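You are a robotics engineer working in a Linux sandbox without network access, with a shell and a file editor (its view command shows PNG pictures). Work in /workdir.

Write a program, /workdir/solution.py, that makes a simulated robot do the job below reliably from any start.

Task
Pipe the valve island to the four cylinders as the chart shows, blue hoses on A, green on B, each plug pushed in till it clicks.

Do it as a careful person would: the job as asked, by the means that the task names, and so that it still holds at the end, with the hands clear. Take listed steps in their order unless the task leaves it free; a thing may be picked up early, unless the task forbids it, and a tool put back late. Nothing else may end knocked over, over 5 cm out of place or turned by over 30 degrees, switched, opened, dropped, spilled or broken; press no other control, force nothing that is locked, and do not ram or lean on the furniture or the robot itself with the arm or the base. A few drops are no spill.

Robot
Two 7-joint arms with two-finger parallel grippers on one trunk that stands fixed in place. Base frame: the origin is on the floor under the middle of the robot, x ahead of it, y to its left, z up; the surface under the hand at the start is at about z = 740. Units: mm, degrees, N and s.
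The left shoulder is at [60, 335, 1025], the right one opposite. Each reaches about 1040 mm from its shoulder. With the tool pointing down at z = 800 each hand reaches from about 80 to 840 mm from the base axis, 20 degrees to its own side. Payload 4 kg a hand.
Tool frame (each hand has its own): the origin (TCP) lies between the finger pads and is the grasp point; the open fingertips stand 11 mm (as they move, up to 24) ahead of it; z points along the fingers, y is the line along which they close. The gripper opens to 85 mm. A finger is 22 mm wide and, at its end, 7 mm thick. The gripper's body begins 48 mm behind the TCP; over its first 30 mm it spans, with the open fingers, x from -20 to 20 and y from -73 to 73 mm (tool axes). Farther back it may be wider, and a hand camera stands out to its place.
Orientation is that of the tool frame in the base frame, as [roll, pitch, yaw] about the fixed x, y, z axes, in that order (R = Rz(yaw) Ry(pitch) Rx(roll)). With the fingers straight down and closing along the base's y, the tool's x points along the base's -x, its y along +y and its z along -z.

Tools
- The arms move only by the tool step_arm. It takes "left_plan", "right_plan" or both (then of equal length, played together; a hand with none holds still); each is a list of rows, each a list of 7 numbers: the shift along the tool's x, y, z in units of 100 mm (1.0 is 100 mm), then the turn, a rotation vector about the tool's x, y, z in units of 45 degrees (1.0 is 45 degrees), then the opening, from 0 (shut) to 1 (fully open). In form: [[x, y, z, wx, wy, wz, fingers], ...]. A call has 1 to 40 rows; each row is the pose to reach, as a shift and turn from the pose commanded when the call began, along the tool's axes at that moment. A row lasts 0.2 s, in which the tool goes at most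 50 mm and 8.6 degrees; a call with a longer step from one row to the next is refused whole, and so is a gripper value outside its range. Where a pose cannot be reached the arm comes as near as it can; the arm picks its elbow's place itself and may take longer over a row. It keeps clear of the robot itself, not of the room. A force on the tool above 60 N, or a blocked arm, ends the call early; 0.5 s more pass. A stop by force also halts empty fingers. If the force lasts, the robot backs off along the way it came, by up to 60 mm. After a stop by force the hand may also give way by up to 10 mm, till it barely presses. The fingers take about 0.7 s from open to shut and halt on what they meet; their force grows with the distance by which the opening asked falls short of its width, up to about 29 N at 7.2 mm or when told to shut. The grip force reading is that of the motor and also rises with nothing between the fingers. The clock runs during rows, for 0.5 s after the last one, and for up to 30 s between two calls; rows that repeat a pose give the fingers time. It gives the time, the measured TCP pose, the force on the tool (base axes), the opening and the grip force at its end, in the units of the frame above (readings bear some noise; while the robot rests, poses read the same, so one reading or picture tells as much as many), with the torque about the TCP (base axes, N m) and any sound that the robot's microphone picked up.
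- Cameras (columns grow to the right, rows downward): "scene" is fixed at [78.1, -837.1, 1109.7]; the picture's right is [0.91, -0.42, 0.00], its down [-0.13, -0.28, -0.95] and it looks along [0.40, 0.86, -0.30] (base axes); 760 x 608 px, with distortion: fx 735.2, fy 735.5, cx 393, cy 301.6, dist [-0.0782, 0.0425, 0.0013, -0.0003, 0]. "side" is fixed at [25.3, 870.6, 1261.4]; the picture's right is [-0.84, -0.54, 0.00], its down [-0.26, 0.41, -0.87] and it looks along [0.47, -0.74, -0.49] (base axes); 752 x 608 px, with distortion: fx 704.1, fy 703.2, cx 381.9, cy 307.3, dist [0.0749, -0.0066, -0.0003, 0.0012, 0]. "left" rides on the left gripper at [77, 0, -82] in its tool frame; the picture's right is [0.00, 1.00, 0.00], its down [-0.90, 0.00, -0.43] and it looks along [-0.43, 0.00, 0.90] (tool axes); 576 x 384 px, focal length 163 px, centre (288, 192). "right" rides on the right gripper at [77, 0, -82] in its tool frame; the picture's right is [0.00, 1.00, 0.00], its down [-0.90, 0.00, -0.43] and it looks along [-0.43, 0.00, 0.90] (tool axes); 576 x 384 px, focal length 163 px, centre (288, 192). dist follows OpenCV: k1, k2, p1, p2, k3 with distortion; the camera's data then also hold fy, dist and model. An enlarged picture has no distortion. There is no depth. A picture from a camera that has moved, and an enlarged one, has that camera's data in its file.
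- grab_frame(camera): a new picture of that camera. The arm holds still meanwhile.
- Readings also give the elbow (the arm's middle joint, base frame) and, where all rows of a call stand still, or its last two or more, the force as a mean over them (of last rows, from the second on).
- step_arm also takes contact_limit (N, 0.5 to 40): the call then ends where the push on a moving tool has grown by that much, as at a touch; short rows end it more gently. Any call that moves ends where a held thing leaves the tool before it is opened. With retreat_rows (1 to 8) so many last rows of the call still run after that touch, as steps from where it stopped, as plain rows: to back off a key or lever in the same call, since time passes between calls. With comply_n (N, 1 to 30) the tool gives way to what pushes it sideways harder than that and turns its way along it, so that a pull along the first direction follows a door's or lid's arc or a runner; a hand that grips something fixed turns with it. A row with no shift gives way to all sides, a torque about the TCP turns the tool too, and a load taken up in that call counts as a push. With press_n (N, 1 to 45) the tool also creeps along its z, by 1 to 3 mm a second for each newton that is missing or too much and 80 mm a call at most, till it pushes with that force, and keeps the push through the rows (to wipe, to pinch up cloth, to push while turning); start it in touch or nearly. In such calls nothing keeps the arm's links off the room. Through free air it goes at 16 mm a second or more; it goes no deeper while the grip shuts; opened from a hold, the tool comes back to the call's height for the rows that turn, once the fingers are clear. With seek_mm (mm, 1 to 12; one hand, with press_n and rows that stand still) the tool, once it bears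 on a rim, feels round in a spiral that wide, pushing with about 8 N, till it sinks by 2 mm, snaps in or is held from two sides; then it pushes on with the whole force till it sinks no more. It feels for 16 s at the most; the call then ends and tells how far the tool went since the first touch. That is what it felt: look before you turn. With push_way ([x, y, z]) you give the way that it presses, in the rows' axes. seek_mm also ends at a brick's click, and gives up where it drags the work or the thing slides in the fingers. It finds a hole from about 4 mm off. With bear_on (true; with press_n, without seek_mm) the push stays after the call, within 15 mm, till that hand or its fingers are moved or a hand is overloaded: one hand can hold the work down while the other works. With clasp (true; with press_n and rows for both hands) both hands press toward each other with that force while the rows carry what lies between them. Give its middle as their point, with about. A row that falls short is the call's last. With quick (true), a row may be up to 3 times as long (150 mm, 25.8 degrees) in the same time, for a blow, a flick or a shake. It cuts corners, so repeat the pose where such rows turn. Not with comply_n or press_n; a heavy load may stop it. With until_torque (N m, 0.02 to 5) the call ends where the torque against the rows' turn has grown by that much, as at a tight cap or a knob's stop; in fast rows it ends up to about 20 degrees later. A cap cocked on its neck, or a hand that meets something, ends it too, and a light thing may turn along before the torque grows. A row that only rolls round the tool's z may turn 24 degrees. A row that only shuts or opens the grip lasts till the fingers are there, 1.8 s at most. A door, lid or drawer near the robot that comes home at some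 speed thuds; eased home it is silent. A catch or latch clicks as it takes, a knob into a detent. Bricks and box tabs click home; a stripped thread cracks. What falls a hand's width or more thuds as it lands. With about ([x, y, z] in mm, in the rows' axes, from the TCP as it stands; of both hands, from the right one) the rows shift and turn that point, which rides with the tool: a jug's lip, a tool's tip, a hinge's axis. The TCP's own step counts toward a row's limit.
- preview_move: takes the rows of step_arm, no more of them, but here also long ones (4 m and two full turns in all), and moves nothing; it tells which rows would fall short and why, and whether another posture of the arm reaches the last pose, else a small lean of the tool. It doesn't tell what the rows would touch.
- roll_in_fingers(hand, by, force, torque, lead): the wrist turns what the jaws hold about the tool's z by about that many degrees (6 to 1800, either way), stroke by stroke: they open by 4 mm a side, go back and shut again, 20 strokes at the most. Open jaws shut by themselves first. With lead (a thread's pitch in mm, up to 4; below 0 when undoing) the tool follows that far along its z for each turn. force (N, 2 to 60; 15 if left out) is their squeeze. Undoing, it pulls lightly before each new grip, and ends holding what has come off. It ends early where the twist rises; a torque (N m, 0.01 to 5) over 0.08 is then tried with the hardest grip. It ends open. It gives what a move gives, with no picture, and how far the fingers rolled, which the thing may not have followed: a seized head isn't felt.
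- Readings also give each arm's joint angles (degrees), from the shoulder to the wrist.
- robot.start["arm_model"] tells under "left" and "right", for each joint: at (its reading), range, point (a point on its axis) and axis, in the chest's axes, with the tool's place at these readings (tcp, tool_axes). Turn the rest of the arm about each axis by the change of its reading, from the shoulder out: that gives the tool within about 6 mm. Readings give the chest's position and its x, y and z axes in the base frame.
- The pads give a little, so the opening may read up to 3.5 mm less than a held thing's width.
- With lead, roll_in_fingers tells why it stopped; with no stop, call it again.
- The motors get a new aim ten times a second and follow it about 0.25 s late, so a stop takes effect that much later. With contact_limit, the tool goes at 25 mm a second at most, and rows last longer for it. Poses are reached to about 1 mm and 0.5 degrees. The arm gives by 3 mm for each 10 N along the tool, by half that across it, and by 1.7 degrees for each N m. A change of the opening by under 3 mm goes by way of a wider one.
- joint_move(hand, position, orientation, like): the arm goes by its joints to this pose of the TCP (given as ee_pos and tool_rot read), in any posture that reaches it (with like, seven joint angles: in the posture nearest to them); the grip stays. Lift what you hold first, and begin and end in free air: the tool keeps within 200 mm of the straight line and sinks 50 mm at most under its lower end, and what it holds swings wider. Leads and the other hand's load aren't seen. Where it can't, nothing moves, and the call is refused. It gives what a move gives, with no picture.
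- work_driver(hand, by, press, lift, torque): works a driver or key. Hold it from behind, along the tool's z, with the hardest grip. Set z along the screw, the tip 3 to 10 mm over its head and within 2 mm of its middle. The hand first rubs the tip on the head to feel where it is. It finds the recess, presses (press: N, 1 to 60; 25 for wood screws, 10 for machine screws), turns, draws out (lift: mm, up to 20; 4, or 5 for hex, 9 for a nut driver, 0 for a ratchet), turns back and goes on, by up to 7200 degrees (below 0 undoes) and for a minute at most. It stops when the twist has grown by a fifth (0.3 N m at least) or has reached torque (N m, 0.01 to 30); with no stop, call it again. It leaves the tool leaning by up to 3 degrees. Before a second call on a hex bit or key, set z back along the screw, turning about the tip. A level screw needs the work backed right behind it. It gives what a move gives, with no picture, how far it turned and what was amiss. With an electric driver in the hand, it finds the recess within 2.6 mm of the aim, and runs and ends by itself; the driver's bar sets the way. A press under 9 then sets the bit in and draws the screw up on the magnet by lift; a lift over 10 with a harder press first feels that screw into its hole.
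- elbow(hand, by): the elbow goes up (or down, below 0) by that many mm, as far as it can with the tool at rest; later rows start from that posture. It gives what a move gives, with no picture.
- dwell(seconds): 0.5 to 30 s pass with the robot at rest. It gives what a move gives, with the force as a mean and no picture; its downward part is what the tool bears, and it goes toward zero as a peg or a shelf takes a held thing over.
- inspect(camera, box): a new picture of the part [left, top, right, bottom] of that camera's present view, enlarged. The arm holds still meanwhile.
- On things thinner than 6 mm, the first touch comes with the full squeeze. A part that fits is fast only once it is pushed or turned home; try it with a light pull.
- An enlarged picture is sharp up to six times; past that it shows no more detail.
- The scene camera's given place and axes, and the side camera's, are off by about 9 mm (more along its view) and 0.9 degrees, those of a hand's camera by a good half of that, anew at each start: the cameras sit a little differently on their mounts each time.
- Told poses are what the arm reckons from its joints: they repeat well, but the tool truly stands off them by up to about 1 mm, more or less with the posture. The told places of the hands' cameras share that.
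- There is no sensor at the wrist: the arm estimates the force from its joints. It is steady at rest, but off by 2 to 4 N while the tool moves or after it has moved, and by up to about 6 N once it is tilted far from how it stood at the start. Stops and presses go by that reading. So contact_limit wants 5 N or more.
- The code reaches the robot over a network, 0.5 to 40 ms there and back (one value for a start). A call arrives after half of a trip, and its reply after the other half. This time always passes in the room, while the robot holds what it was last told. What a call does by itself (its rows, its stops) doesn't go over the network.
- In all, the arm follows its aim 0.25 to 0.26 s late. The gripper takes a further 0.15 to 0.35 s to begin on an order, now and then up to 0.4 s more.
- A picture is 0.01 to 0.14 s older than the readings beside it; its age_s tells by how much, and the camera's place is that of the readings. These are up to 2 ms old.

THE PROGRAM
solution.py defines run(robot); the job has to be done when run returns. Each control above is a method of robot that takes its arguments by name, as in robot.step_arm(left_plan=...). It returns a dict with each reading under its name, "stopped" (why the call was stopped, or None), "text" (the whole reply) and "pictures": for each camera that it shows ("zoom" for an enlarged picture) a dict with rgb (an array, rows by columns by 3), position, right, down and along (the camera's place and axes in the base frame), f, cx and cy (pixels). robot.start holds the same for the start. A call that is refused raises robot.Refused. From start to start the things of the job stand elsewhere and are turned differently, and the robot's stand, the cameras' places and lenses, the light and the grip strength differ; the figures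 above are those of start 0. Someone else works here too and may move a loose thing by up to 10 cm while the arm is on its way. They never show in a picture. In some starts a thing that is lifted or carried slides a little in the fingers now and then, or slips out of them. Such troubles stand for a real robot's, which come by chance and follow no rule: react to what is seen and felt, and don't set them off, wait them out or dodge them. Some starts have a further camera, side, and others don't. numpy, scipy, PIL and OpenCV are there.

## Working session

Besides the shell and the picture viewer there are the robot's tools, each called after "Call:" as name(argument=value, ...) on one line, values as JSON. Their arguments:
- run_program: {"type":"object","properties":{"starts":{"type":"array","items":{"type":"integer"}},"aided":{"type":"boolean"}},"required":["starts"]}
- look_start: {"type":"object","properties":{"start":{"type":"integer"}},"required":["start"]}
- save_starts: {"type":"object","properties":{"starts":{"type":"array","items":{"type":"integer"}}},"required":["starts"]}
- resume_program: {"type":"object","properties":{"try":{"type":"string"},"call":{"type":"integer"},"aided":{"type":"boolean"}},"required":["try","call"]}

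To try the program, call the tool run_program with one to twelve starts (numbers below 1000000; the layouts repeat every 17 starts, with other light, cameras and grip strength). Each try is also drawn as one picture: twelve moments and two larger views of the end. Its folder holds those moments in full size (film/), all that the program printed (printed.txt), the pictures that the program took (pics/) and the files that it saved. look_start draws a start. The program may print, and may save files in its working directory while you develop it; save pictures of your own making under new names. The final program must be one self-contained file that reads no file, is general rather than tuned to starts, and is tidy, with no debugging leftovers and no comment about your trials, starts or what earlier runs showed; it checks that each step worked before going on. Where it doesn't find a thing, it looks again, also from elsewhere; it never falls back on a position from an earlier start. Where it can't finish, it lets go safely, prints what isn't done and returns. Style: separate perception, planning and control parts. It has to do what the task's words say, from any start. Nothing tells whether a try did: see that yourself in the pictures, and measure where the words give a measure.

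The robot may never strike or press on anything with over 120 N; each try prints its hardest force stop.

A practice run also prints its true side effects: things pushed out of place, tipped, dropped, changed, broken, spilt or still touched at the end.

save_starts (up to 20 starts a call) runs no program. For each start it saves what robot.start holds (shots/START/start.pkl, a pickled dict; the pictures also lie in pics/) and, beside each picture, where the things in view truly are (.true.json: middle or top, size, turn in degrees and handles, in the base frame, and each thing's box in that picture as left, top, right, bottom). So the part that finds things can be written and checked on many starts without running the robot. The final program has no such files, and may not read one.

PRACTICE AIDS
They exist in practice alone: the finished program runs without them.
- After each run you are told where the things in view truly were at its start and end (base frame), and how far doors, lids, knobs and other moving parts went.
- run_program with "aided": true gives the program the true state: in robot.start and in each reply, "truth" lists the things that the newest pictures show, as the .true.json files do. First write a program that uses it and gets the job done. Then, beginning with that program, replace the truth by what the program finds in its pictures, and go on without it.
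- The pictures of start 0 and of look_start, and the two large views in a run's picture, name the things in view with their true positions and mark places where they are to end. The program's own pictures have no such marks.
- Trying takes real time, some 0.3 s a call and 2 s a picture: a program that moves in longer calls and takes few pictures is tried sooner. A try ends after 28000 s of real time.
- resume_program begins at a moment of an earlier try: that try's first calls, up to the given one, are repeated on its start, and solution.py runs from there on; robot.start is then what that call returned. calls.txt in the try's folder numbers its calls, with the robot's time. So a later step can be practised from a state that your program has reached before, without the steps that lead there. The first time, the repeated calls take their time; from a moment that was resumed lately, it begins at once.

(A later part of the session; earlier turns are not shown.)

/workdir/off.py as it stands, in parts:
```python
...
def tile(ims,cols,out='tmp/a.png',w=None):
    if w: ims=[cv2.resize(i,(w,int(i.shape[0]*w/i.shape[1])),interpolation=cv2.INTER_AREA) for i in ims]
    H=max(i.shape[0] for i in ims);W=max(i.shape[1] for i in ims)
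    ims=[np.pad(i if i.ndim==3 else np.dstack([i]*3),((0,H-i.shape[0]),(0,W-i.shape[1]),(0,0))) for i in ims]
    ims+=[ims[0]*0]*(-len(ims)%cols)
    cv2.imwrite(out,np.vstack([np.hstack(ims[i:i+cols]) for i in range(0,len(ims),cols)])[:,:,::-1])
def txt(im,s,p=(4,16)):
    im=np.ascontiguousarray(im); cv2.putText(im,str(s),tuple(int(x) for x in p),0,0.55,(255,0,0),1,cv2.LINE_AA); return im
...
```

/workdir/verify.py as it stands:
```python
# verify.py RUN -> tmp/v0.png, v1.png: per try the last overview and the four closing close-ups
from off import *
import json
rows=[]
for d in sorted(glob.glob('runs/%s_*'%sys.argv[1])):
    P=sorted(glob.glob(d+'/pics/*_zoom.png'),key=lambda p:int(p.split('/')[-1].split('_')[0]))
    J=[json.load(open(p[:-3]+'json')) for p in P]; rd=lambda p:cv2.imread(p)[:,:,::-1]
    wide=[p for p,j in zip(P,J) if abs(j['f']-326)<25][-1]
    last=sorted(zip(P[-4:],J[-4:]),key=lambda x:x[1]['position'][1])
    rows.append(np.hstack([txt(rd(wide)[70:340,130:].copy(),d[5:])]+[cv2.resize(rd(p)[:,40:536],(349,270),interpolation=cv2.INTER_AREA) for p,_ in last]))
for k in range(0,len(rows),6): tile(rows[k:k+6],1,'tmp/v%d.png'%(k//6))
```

Call:
save_starts(starts=[2000,2001,2002,2003,2004,2005,2006,2007,2008,2009,2010,2011,2012,2013,2014,2015,2016,2017,2018,2019])

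```text
shots/2000: start.pkl, pics/000_scene.true.json, pics/000_right.true.json, pics/000_left.true.json, pics/000_side.true.json
shots/2001: start.pkl, pics/000_scene.true.json, pics/000_right.true.json, pics/000_left.true.json, pics/000_side.true.json
shots/2002: start.pkl, pics/000_scene.true.json, pics/000_right.true.json, pics/000_left.true.json, pics/000_side.true.json
shots/2003: start.pkl, pics/000_scene.true.json, pics/000_right.true.json, pics/000_left.true.json, pics/000_side.true.json
shots/2004: start.pkl, pics/000_scene.true.json, pics/000_right.true.json, pics/000_left.true.json, pics/000_side.true.json
shots/2005: start.pkl, pics/000_scene.true.json, pics/000_right.true.json, pics/000_left.true.json, pics/000_side.true.json
shots/2006: start.pkl, pics/000_scene.true.json, pics/000_right.true.json, pics/000_left.true.json, pics/000_side.true.json
shots/2007: start.pkl, pics/000_scene.true.json, pics/000_right.true.json, pics/000_left.true.json, pics/000_side.true.json
shots/2008: start.pkl, pics/000_scene.true.json, pics/000_right.true.json, pics/000_left.true.json, pics/000_side.true.json
shots/2009: start.pkl, pics/000_scene.true.json, pics/000_right.true.json, pics/000_left.true.json, pics/000_side.true.json
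shots/2010: start.pkl, pics/000_scene.true.json, pics/000_right.true.json, pics/000_left.true.json, pics/000_side.true.json
shots/2011: start.pkl, pics/000_scene.true.json, pics/000_right.true.json, pics/000_left.true.json, pics/000_side.true.json
shots/2012: start.pkl, pics/000_scene.true.json, pics/000_right.true.json, pics/000_left.true.json, pics/000_side.true.json
shots/2013: start.pkl, pics/000_scene.true.json, pics/000_right.true.json, pics/000_left.true.json, pics/000_side.true.json
shots/2014: start.pkl, pics/000_scene.true.json, pics/000_right.true.json, pics/000_left.true.json, pics/000_side.true.json
shots/2015: start.pkl, pics/000_scene.true.json, pics/000_right.true.json, pics/000_left.true.json, pics/000_side.true.json
shots/2016: start.pkl, pics/000_scene.true.json, pics/000_right.true.json, pics/000_left.true.json, pics/000_side.true.json
shots/2017: start.pkl, pics/000_scene.true.json, pics/000_right.true.json, pics/000_left.true.json, pics/000_side.true.json
shots/2018: start.pkl, pics/000_scene.true.json, pics/000_right.true.json, pics/000_left.true.json, pics/000_side.true.json
shots/2019: start.pkl, pics/000_scene.true.json, pics/000_right.true.json, pics/000_left.true.json, pics/000_side.true.json
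```

```bash
cd /workdir && md5sum solution.py && cat > t18.py <<'E'
from off import *
rows={}
for p in glob.glob('shots/*/pics/000_[lr]*.png')+glob.glob('runs/*/pics/000_[lr]*.png'):
    s=p.split('/')[1].split('start')[-1]+p.split('_')[-1][0]
    if s in rows or '/015_' in p or '/017_' in p or '/012_' in p: continue
    im=cv2.imread(p)[:,:,::-1].astype(np.float32); g=im.mean(2); u=(g>35)&(im.max(2)<235)
    c=np.median(im[u]/g[u][:,None],0); rows[s]=(p,c,np.median(g),np.median(abs(g-cv2.GaussianBlur(g,(0,0),1.5))),np.percentile(abs(cv2.Laplacian(cv2.GaussianBlur(g,(0,0),.7),-1)),99)/np.median(g))
print(len(rows)); ims=[]
for name,key in (('cast',lambda r:-np.ptp(r[1])),('dark',lambda r:r[2]),('bright',lambda r:-r[2]),('noise',lambda r:-r[3]/r[2]*100),('blur',lambda r:r[4])):
    S=sorted(rows,key=lambda s:key(rows[s])); print(name,[(s,round(float(key(rows[s])),2)) for s in S[:7]],'median',round(float(key(rows[S[len(S)//2]])),2))
    ims+=[txt(cv2.resize(cv2.imread(rows[s][0])[:,:,::-1],(384,256),interpolation=cv2.INTER_AREA),name+' '+s) for s in S[:4 if name=='cast' else 2]]
tile(ims,4)
E
python3 t18.py
```

```text
3acbab26222e58898482007c3b625d3f  solution.py
206
cast [('1009l', -0.56), ('51r', -0.29), ('46l', -0.29), ('16r', -0.27), ('2013r', -0.27), ('1007l', -0.26), ('1006l', -0.26)] median -0.08
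dark [('60l', 81.67), ('43l', 85.67), ('9l', 86.0), ('45l', 87.67), ('57l', 89.0), ('1014l', 90.0), ('1014r', 90.0)] median 117.67
bright [('2011l', -175.33), ('19l', -155.33), ('50r', -153.67), ('85l', -152.67), ('67l', -152.0), ('7r', -151.67), ('2002l', -151.67)] median -117.67
noise [('73l', -1.91), ('2010l', -1.9), ('45r', -1.89), ('25l', -1.8), ('2017l', -1.78), ('2013l', -1.77), ('94l', -1.72)] median -1.03
blur [('81l', 0.18), ('30r', 0.18), ('30l', 0.18), ('64l', 0.18), ('1005l', 0.19), ('22r', 0.19), ('2011r', 0.19)] median 0.39
```

View /workdir/tmp/a.png

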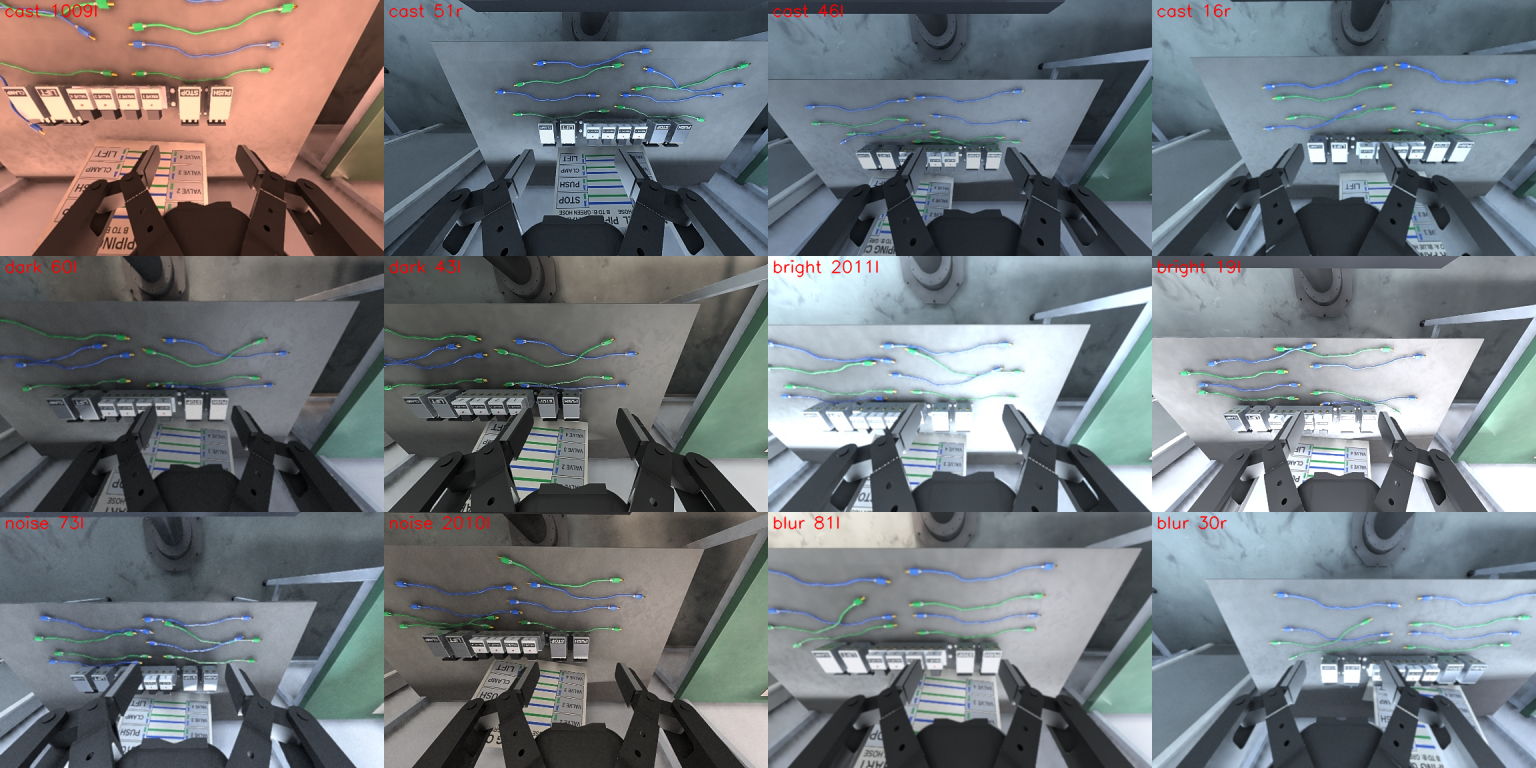

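Call:
run_program(starts=[1015,1016,1017,1018,1019,2011,2010,2013,2017,2002])

```text
start 1015: the program ran to its end; ended at 829 s after 557 calls; force stops 0; side effects: none; picture: runs/022_start1015/film.png
truly, at the start (base frame, mm): blue air hose middle [423.0, 202.0, 743.0]; blue hose plug middle [400.0, 387.0, 747.0], turned 3.0 degrees; blue hose plug middle [422.0, 15.0, 747.0], turned 3.0 degrees; green air hose middle [616.0, 164.0, 743.0]; green hose plug middle [596.0, 350.0, 747.0], turned -1.0 degrees; green hose plug middle [617.0, -23.0, 747.0], turned 1.0 degrees; blue air hose middle [520.0, 255.0, 743.0]; blue hose plug middle [521.0, 442.0, 747.0], turned -4.0 degrees; blue hose plug middle [495.0, 70.0, 747.0], turned -4.0 degrees; green air hose middle [624.0, 243.0, 745.0]; green hose plug middle [619.0, 429.0, 747.0], turned -1.0 degrees; green hose plug middle [594.0, 60.0, 747.0], turned -8.0 degrees; blue air hose middle [457.0, -232.0, 743.0]; blue hose plug middle [433.0, -46.0, 747.0], turned 4.0 degrees; blue hose plug middle [457.0, -419.0, 747.0], turned 4.0 degrees; green air hose middle [528.0, -249.0, 743.0]
truly, at the end (base frame, mm): blue air hose middle [527.0, 191.0, 772.0]; blue hose plug middle [626.0, 243.0, 786.0], turned -90.0 degrees; blue hose plug middle [625.0, 145.0, 786.0], turned 90.0 degrees; green air hose middle [527.0, 177.0, 772.0]; green hose plug middle [625.0, 213.0, 786.0], turned -90.0 degrees; green hose plug middle [624.0, 115.0, 786.0], turned 90.0 degrees; blue air hose middle [551.0, 200.0, 770.0]; blue hose plug middle [626.0, 330.0, 786.0], turned -89.0 degrees; blue hose plug middle [626.0, 85.0, 786.0], turned 90.0 degrees; green air hose middle [549.0, 184.0, 775.0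]; green hose plug middle [626.0, 300.0, 786.0], turned -90.0 degrees; green hose plug middle [626.0, 56.0, 786.0], turned 87.0 degrees; blue air hose middle [527.0, -83.0, 774.0]; blue hose plug middle [626.0, -35.0, 786.0], turned -90.0 degrees; blue hose plug middle [626.0, -133.0, 786.0], turned 89.0 degrees; green air hose middle [527.0, -115.0, 771.0]

start 1016: the program ran to its end; ended at 825 s after 584 calls; force stops 0; side effects: none; picture: runs/022_start1016/film.png
truly, at the start (base frame, mm): blue air hose middle [420.0, 168.0, 743.0]; blue hose plug middle [402.0, 353.0, 747.0], turned 2.0 degrees; blue hose plug middle [414.0, -19.0, 747.0], turned 2.0 degrees; green air hose middle [501.0, 161.0, 743.0]; green hose plug middle [477.0, 346.0, 747.0], turned 4.0 degrees; green hose plug middle [502.0, -26.0, 747.0], turned 4.0 degrees; blue air hose middle [548.0, 166.0, 743.0]; blue hose plug middle [536.0, 353.0, 747.0], turned 0.0 degrees; blue hose plug middle [536.0, -20.0, 747.0], turned 0.0 degrees; green air hose middle [602.0, 165.0, 743.0]; green hose plug middle [584.0, 351.0, 747.0], turned 2.0 degrees; green hose plug middle [596.0, -22.0, 747.0], turned 2.0 degrees; blue air hose middle [433.0, -298.0, 743.0]; blue hose plug middle [437.0, -111.0, 747.0], turned -5.0 degrees; blue hose plug middle [406.0, -483.0, 747.0], turned -5.0 degrees; green air hose middle [566.0, -366.0, 745.0]
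truly, at the end (base frame, mm): blue air hose middle [527.0, 96.0, 770.0]; blue hose plug middle [625.0, 143.0, 786.0], turned -91.0 degrees; blue hose plug middle [626.0, 45.0, 786.0], turned 90.0 degrees; green air hose middle [528.0, 66.0, 769.0]; green hose plug middle [626.0, 113.0, 786.0], turned -90.0 degrees; green hose plug middle [626.0, 15.0, 786.0], turned 91.0 degrees; blue air hose middle [550.0, 107.0, 773.0]; blue hose plug middle [625.0, 230.0, 786.0], turned -90.0 degrees; blue hose plug middle [626.0, -15.0, 786.0], turned 91.0 degrees; green air hose middle [550.0, 79.0, 770.0]; green hose plug middle [626.0, 200.0, 786.0], turned -90.0 degrees; green hose plug middle [626.0, -44.0, 786.0], turned 88.0 degrees; blue air hose middle [527.0, -183.0, 771.0]; blue hose plug middle [626.0, -135.0, 786.0], turned -90.0 degrees; blue hose plug middle [626.0, -233.0, 786.0], turned 89.0 degrees; green air hose middle [531.0, -217.0, 765.0]

start 1017: the program ran to its end; ended at 774 s after 542 calls; force stops 0; side effects: none; picture: runs/022_start1017/film.png
truly, at the start (base frame, mm): blue air hose middle [461.0, 94.0, 743.0]; blue hose plug middle [452.0, 281.0, 747.0], turned -1.0 degrees; blue hose plug middle [446.0, -92.0, 747.0], turned 0.0 degrees; green air hose middle [538.0, 147.0, 743.0]; green hose plug middle [548.0, 334.0, 747.0], turned -7.0 degrees; green hose plug middle [504.0, -37.0, 747.0], turned -6.0 degrees; blue air hose middle [598.0, 172.0, 743.0]; blue hose plug middle [590.0, 359.0, 747.0], turned -1.0 degrees; blue hose plug middle [582.0, -14.0, 747.0], turned -1.0 degrees; green air hose middle [669.0, 151.0, 743.0]; green hose plug middle [685.0, 337.0, 747.0], turned -9.0 degrees; green hose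 plug middle [628.0, -32.0, 747.0], turned -9.0 degrees; blue air hose middle [517.0, -292.0, 743.0]; blue hose plug middle [499.0, -106.0, 747.0], turned 2.0 degrees; blue hose plug middle [511.0, -479.0, 747.0], turned 2.0 degrees; green air hose middle [474.0, -169.0, 748.0]
truly, at the end (base frame, mm): blue air hose middle [577.0, 96.0, 772.0]; blue hose plug middle [676.0, 143.0, 786.0], turned -91.0 degrees; blue hose plug middle [676.0, 45.0, 786.0], turned 90.0 degrees; green air hose middle [577.0, 65.0, 770.0]; green hose plug middle [676.0, 113.0, 786.0], turned -89.0 degrees; green hose plug middle [676.0, 15.0, 786.0], turned 92.0 degrees; blue air hose middle [600.0, 107.0, 774.0]; blue hose plug middle [676.0, 230.0, 786.0], turned -90.0 degrees; blue hose plug middle [676.0, -15.0, 786.0], turned 90.0 degrees; green air hose middle [600.0, 77.0, 771.0]; green hose plug middle [676.0, 200.0, 786.0], turned -88.0 degrees; green hose plug middle [676.0, -45.0, 786.0], turned 91.0 degrees; blue air hose middle [577.0, -185.0, 770.0]; blue hose plug middle [676.0, -135.0, 786.0], turned -90.0 degrees; blue hose plug middle [676.0, -233.0, 786.0], turned 90.0 degrees; green air hose middle [579.0, -215.0, 768.0]

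start 1018: the program ran to its end; ended at 773 s after 542 calls; force stops 0; side effects: none; picture: runs/022_start1018/film.png
truly, at the start (base frame, mm): blue air hose middle [346.0, 354.0, 743.0]; blue hose plug middle [345.0, 541.0, 747.0], turned -3.0 degrees; blue hose plug middle [323.0, 169.0, 747.0], turned -3.0 degrees; green air hose middle [409.0, 333.0, 743.0]; green hose plug middle [389.0, 519.0, 747.0], turned 2.0 degrees; green hose plug middle [404.0, 146.0, 747.0], turned 2.0 degrees; blue air hose middle [518.0, 392.0, 743.0]; blue hose plug middle [510.0, 579.0, 747.0], turned -1.0 degrees; blue hose plug middle [502.0, 206.0, 747.0], turned -1.0 degrees; green air hose middle [463.0, 355.0, 743.0]; green hose plug middle [441.0, 541.0, 747.0], turned 3.0 degrees; green hose plug middle [460.0, 168.0, 747.0], turned 3.0 degrees; blue air hose middle [356.0, -120.0, 743.0]; blue hose plug middle [352.0, 67.0, 747.0], turned -3.0 degrees; blue hose plug middle [336.0, -305.0, 747.0], turned -2.0 degrees; green air hose middle [403.0, -108.0, 743.0]
truly, at the end (base frame, mm): blue air hose middle [427.0, 244.0, 771.0]; blue hose plug middle [526.0, 293.0, 786.0], turned -90.0 degrees; blue hose plug middle [526.0, 195.0, 786.0], turned 91.0 degrees; green air hose middle [427.0, 215.0, 768.0]; green hose plug middle [526.0, 263.0, 786.0], turned -89.0 degrees; green hose plug middle [526.0, 165.0, 786.0], turned 91.0 degrees; blue air hose middle [453.0, 254.0, 771.0]; blue hose plug middle [526.0, 380.0, 786.0], turned -90.0 degrees; blue hose plug middle [526.0, 135.0, 786.0], turned 91.0 degrees; green air hose middle [450.0, 227.0, 772.0]; green hose plug middle [526.0, 350.0, 786.0], turned -90.0 degrees; green hose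 plug middle [526.0, 105.0, 786.0], turned 89.0 degrees; blue air hose middle [427.0, -36.0, 770.0]; blue hose plug middle [526.0, 15.0, 786.0], turned -90.0 degrees; blue hose plug middle [526.0, -83.0, 786.0], turned 91.0 degrees; green air hose middle [428.0, -65.0, 768.0]

start 1019: the program ran to its end; ended at 919 s after 632 calls; force stops 0; side effects: none; picture: runs/022_start1019/film.png
truly, at the start (base frame, mm): blue air hose middle [374.0, 238.0, 743.0]; blue hose plug middle [387.0, 424.0, 747.0], turned -8.0 degrees; blue hose plug middle [338.0, 54.0, 747.0], turned -8.0 degrees; green air hose middle [572.0, 360.0, 747.0]; green hose plug middle [561.0, 546.0, 747.0], turned 5.0 degrees; green hose plug middle [540.0, 177.0, 748.0], turned -2.0 degrees; blue air hose middle [512.0, 327.0, 743.0]; blue hose plug middle [512.0, 514.0, 747.0], turned -4.0 degrees; blue hose plug middle [488.0, 142.0, 747.0], turned -4.0 degrees; green air hose middle [567.0, 259.0, 743.0]; green hose plug middle [543.0, 443.0, 747.0], turned -3.0 degrees; green hose plug middle [565.0, 73.0, 747.0], turned -1.0 degrees; blue air hose middle [383.0, -197.0, 743.0]; blue hose plug middle [345.0, -14.0, 747.0], turned 8.0 degrees; blue hose plug middle [398.0, -383.0, 747.0], turned 8.0 degrees; green air hose middle [427.0, -173.0, 743.0]
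truly, at the end (base frame, mm): blue air hose middle [476.0, 194.0, 778.0]; blue hose plug middle [576.0, 243.0, 786.0], turned -91.0 degrees; blue hose plug middle [576.0, 145.0, 786.0], turned 90.0 degrees; green air hose middle [478.0, 168.0, 766.0]; green hose plug middle [576.0, 213.0, 786.0], turned 118.0 degrees; green hose plug middle [576.0, 115.0, 786.0], turned 93.0 degrees; blue air hose middle [498.0, 207.0, 777.0]; blue hose plug middle [575.0, 330.0, 786.0], turned -90.0 degrees; blue hose plug middle [576.0, 85.0, 786.0], turned 90.0 degrees; green air hose middle [498.0, 177.0, 775.0]; green hose plug middle [575.0, 300.0, 786.0], turned -88.0 degrees; green hose plug middle [576.0, 55.0, 786.0], turned 89.0 degrees; blue air hose middle [477.0, -85.0, 771.0]; blue hose plug middle [576.0, -35.0, 786.0], turned -90.0 degrees; blue hose plug middle [576.0, -133.0, 786.0], turned 90.0 degrees; green air hose middle [477.0, -114.0, 769.0]

start 2011: the program ran to its end; ended at 938 s after 636 calls; force stops 0; side effects: none; picture: runs/022_start2011/film.png
truly, at the start (base frame, mm): blue air hose middle [480.0, 157.0, 743.0]; blue hose plug middle [465.0, 344.0, 747.0], turned 1.0 degrees; blue hose plug middle [470.0, -29.0, 747.0], turned 1.0 degrees; green air hose middle [548.0, 219.0, 743.0]; green hose plug middle [557.0, 402.0, 747.0], turned 0.0 degrees; green hose plug middle [485.0, 46.0, 747.0], turned -21.0 degrees; blue air hose middle [588.0, 153.0, 745.0]; blue hose plug middle [547.0, 331.0, 747.0], turned 20.0 degrees; blue hose plug middle [567.0, -30.0, 747.0], turned -9.0 degrees; green air hose middle [660.0, 219.0, 743.0]; green hose plug middle [660.0, 406.0, 747.0], turned -4.0 degrees; green hose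 plug middle [636.0, 33.0, 747.0], turned -4.0 degrees; blue air hose middle [502.0, -224.0, 743.0]; blue hose plug middle [518.0, -38.0, 747.0], turned -9.0 degrees; blue hose plug middle [462.0, -407.0, 747.0], turned -9.0 degrees; green air hose middle [546.0, -290.0, 743.0]
truly, at the end (base frame, mm): blue air hose middle [576.0, 95.0, 772.0]; blue hose plug middle [676.0, 143.0, 786.0], turned -90.0 degrees; blue hose plug middle [675.0, 45.0, 786.0], turned 90.0 degrees; green air hose middle [576.0, 66.0, 771.0]; green hose plug middle [676.0, 113.0, 786.0], turned -90.0 degrees; green hose plug middle [675.0, 15.0, 786.0], turned 91.0 degrees; blue air hose middle [599.0, 107.0, 773.0]; blue hose plug middle [675.0, 230.0, 786.0], turned -90.0 degrees; blue hose plug middle [675.0, -15.0, 786.0], turned 90.0 degrees; green air hose middle [598.0, 78.0, 771.0]; green hose plug middle [675.0, 200.0, 786.0], turned -88.0 degrees; green hose plug middle [675.0, -44.0, 786.0], turned 89.0 degrees; blue air hose middle [576.0, -185.0, 777.0]; blue hose plug middle [676.0, -135.0, 786.0], turned -90.0 degrees; blue hose plug middle [676.0, -233.0, 786.0], turned 91.0 degrees; green air hose middle [576.0, -214.0, 774.0]

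start 2010: the program ran to its end; ended at 779 s after 543 calls; force stops 0; side effects: none; picture: runs/022_start2010/film.png
truly, at the start (base frame, mm): blue air hose middle [394.0, 332.0, 743.0]; blue hose plug middle [399.0, 519.0, 747.0], turned -6.0 degrees; blue hose plug middle [365.0, 148.0, 747.0], turned -5.0 degrees; green air hose middle [348.0, 246.0, 743.0]; green hose plug middle [349.0, 430.0, 747.0], turned 1.0 degrees; green hose plug middle [297.0, 69.0, 747.0], turned -16.0 degrees; blue air hose middle [443.0, 249.0, 743.0]; blue hose plug middle [439.0, 436.0, 747.0], turned -3.0 degrees; blue hose plug middle [422.0, 63.0, 747.0], turned -3.0 degrees; green air hose middle [524.0, 276.0, 743.0]; green hose plug middle [523.0, 463.0, 747.0], turned -4.0 degrees; green hose plug middle [500.0, 90.0, 747.0], turned -4.0 degrees; blue air hose middle [384.0, -120.0, 743.0]; blue hose plug middle [376.0, 67.0, 747.0], turned -1.0 degrees; blue hose plug middle [368.0, -306.0, 747.0], turned -1.0 degrees; green air hose middle [501.0, -247.0, 745.0]
truly, at the end (base frame, mm): blue air hose middle [427.0, 196.0, 769.0]; blue hose plug middle [526.0, 244.0, 786.0], turned -91.0 degrees; blue hose plug middle [525.0, 145.0, 786.0], turned 90.0 degrees; green air hose middle [427.0, 166.0, 771.0]; green hose plug middle [526.0, 213.0, 786.0], turned -90.0 degrees; green hose plug middle [526.0, 115.0, 786.0], turned 90.0 degrees; blue air hose middle [449.0, 207.0, 772.0]; blue hose plug middle [525.0, 330.0, 786.0], turned -90.0 degrees; blue hose plug middle [526.0, 85.0, 786.0], turned 90.0 degrees; green air hose middle [449.0, 178.0, 771.0]; green hose plug middle [525.0, 300.0, 786.0], turned -89.0 degrees; green hose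 plug middle [526.0, 56.0, 786.0], turned 88.0 degrees; blue air hose middle [428.0, -83.0, 769.0]; blue hose plug middle [526.0, -35.0, 786.0], turned -91.0 degrees; blue hose plug middle [526.0, -133.0, 786.0], turned 90.0 degrees; green air hose middle [430.0, -114.0, 766.0]

start 2013: the program ran to its end; ended at 871 s after 592 calls; force stops 0; side effects: none; picture: runs/022_start2013/film.png
truly, at the start (base frame, mm): blue air hose middle [539.0, 339.0, 743.0]; blue hose plug middle [536.0, 526.0, 747.0], turned -3.0 degrees; blue hose plug middle [519.0, 154.0, 747.0], turned -2.0 degrees; green air hose middle [505.0, 277.0, 743.0]; green hose plug middle [509.0, 464.0, 747.0], turned -5.0 degrees; green hose plug middle [477.0, 93.0, 747.0], turned -5.0 degrees; blue air hose middle [589.0, 249.0, 743.0]; blue hose plug middle [568.0, 435.0, 747.0], turned 3.0 degrees; blue hose plug middle [587.0, 62.0, 747.0], turned 3.0 degrees; green air hose middle [656.0, 301.0, 743.0]; green hose plug middle [652.0, 487.0, 747.0], turned -2.0 degrees; green hose plug middle [636.0, 115.0, 747.0], turned -2.0 degrees; blue air hose middle [504.0, -219.0, 743.0]; blue hose plug middle [488.0, -33.0, 747.0], turned 1.0 degrees; blue hose plug middle [496.0, -406.0, 747.0], turned 1.0 degrees; green air hose middle [595.0, -263.0, 743.0]
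truly, at the end (base frame, mm): blue air hose middle [576.0, 197.0, 770.0]; blue hose plug middle [675.0, 243.0, 786.0], turned -91.0 degrees; blue hose plug middle [675.0, 145.0, 786.0], turned 89.0 degrees; green air hose middle [577.0, 167.0, 772.0]; green hose plug middle [676.0, 213.0, 786.0], turned -90.0 degrees; green hose plug middle [676.0, 115.0, 786.0], turned 90.0 degrees; blue air hose middle [599.0, 207.0, 773.0]; blue hose plug middle [675.0, 330.0, 786.0], turned -90.0 degrees; blue hose plug middle [675.0, 85.0, 786.0], turned 91.0 degrees; green air hose middle [600.0, 177.0, 771.0]; green hose plug middle [676.0, 300.0, 786.0], turned -88.0 degrees; green hose plug middle [676.0, 55.0, 786.0], turned 89.0 degrees; blue air hose middle [575.0, -78.0, 787.0]; blue hose plug middle [676.0, -35.0, 786.0], turned -90.0 degrees; blue hose plug middle [676.0, -133.0, 786.0], turned 91.0 degrees; green air hose middle [598.0, -127.0, 773.0]

start 2017: the program ran to its end; ended at 1051 s after 704 calls; force stops 0; side effects: none; picture: runs/022_start2017/film.png
truly, at the start (base frame, mm): blue air hose middle [434.0, 324.0, 745.0]; blue hose plug middle [401.0, 509.0, 747.0], turned -1.0 degrees; blue hose plug middle [468.0, 139.0, 747.0], turned 15.0 degrees; green air hose middle [317.0, 277.0, 743.0]; green hose plug middle [265.0, 457.0, 747.0], turned 12.0 degrees; green hose plug middle [345.0, 93.0, 747.0], turned 12.0 degrees; blue air hose middle [390.0, 303.0, 743.0]; blue hose plug middle [363.0, 488.0, 747.0], turned 4.0 degrees; blue hose plug middle [392.0, 116.0, 747.0], turned 4.0 degrees; green air hose middle [452.0, 261.0, 743.0]; green hose plug middle [488.0, 444.0, 747.0], turned -24.0 degrees; green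 hose plug middle [430.0, 74.0, 747.0], turned 2.0 degrees; blue air hose middle [291.0, -177.0, 745.0]; blue hose plug middle [218.0, -11.0, 747.0], turned 28.0 degrees; blue hose plug middle [292.0, -358.0, 747.0], turned -6.0 degrees; green air hose middle [274.0, -83.0, 743.0]
truly, at the end (base frame, mm): blue air hose middle [397.0, 207.0, 776.0]; blue hose plug middle [476.0, 330.0, 786.0], turned -89.0 degrees; blue hose plug middle [476.0, 85.0, 786.0], turned 92.0 degrees; green air hose middle [376.0, 165.0, 777.0]; green hose plug middle [476.0, 213.0, 786.0], turned -90.0 degrees; green hose plug middle [476.0, 115.0, 786.0], turned 91.0 degrees; blue air hose middle [376.0, 196.0, 776.0]; blue hose plug middle [476.0, 244.0, 786.0], turned -92.0 degrees; blue hose plug middle [476.0, 145.0, 786.0], turned 90.0 degrees; green air hose middle [400.0, 180.0, 772.0]; green hose plug middle [476.0, 300.0, 786.0], turned -89.0 degrees; green hose plug middle [476.0, 56.0, 786.0], turned 88.0 degrees; blue air hose middle [377.0, -83.0, 771.0]; blue hose plug middle [476.0, -35.0, 786.0], turned -92.0 degrees; blue hose plug middle [476.0, -133.0, 786.0], turned 89.0 degrees; green air hose middle [376.0, -113.0, 776.0]

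start 2002: the program ran to its end; ended at 719 s after 517 calls; force stops 0; side effects: none; picture: runs/022_start2002/film.png
truly, at the start (base frame, mm): blue air hose middle [420.0, 167.0, 743.0]; blue hose plug middle [402.0, 353.0, 747.0], turned 2.0 degrees; blue hose plug middle [414.0, -19.0, 747.0], turned 2.0 degrees; green air hose middle [501.0, 161.0, 743.0]; green hose plug middle [477.0, 346.0, 747.0], turned 4.0 degrees; green hose plug middle [502.0, -26.0, 747.0], turned 4.0 degrees; blue air hose middle [548.0, 166.0, 743.0]; blue hose plug middle [536.0, 352.0, 747.0], turned 0.0 degrees; blue hose plug middle [536.0, -20.0, 747.0], turned 0.0 degrees; green air hose middle [602.0, 164.0, 743.0]; green hose plug middle [584.0, 350.0, 747.0], turned 2.0 degrees; green hose plug middle [596.0, -22.0, 747.0], turned 2.0 degrees; blue air hose middle [433.0, -298.0, 743.0]; blue hose plug middle [437.0, -111.0, 747.0], turned -5.0 degrees; blue hose plug middle [405.0, -483.0, 747.0], turned -5.0 degrees; green air hose middle [566.0, -366.0, 745.0]
truly, at the end (base frame, mm): blue air hose middle [527.0, 96.0, 771.0]; blue hose plug middle [626.0, 143.0, 786.0], turned -91.0 degrees; blue hose plug middle [626.0, 45.0, 786.0], turned 90.0 degrees; green air hose middle [527.0, 65.0, 769.0]; green hose plug middle [626.0, 113.0, 786.0], turned -89.0 degrees; green hose plug middle [625.0, 14.0, 786.0], turned 92.0 degrees; blue air hose middle [550.0, 107.0, 773.0]; blue hose plug middle [626.0, 230.0, 786.0], turned -90.0 degrees; blue hose plug middle [625.0, -15.0, 786.0], turned 91.0 degrees; green air hose middle [549.0, 78.0, 770.0]; green hose plug middle [626.0, 199.0, 786.0], turned -88.0 degrees; green hose plug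 middle [626.0, -44.0, 786.0], turned 88.0 degrees; blue air hose middle [527.0, -183.0, 773.0]; blue hose plug middle [626.0, -135.0, 786.0], turned -91.0 degrees; blue hose plug middle [626.0, -233.0, 786.0], turned 90.0 degrees; green air hose middle [530.0, -222.0, 766.0]
```

```bash
cd /workdir; ls runs | grep "^021"; cat runs/022_*/printed.txt | wc -c; python3 verify.py 022
```

```text
0
```

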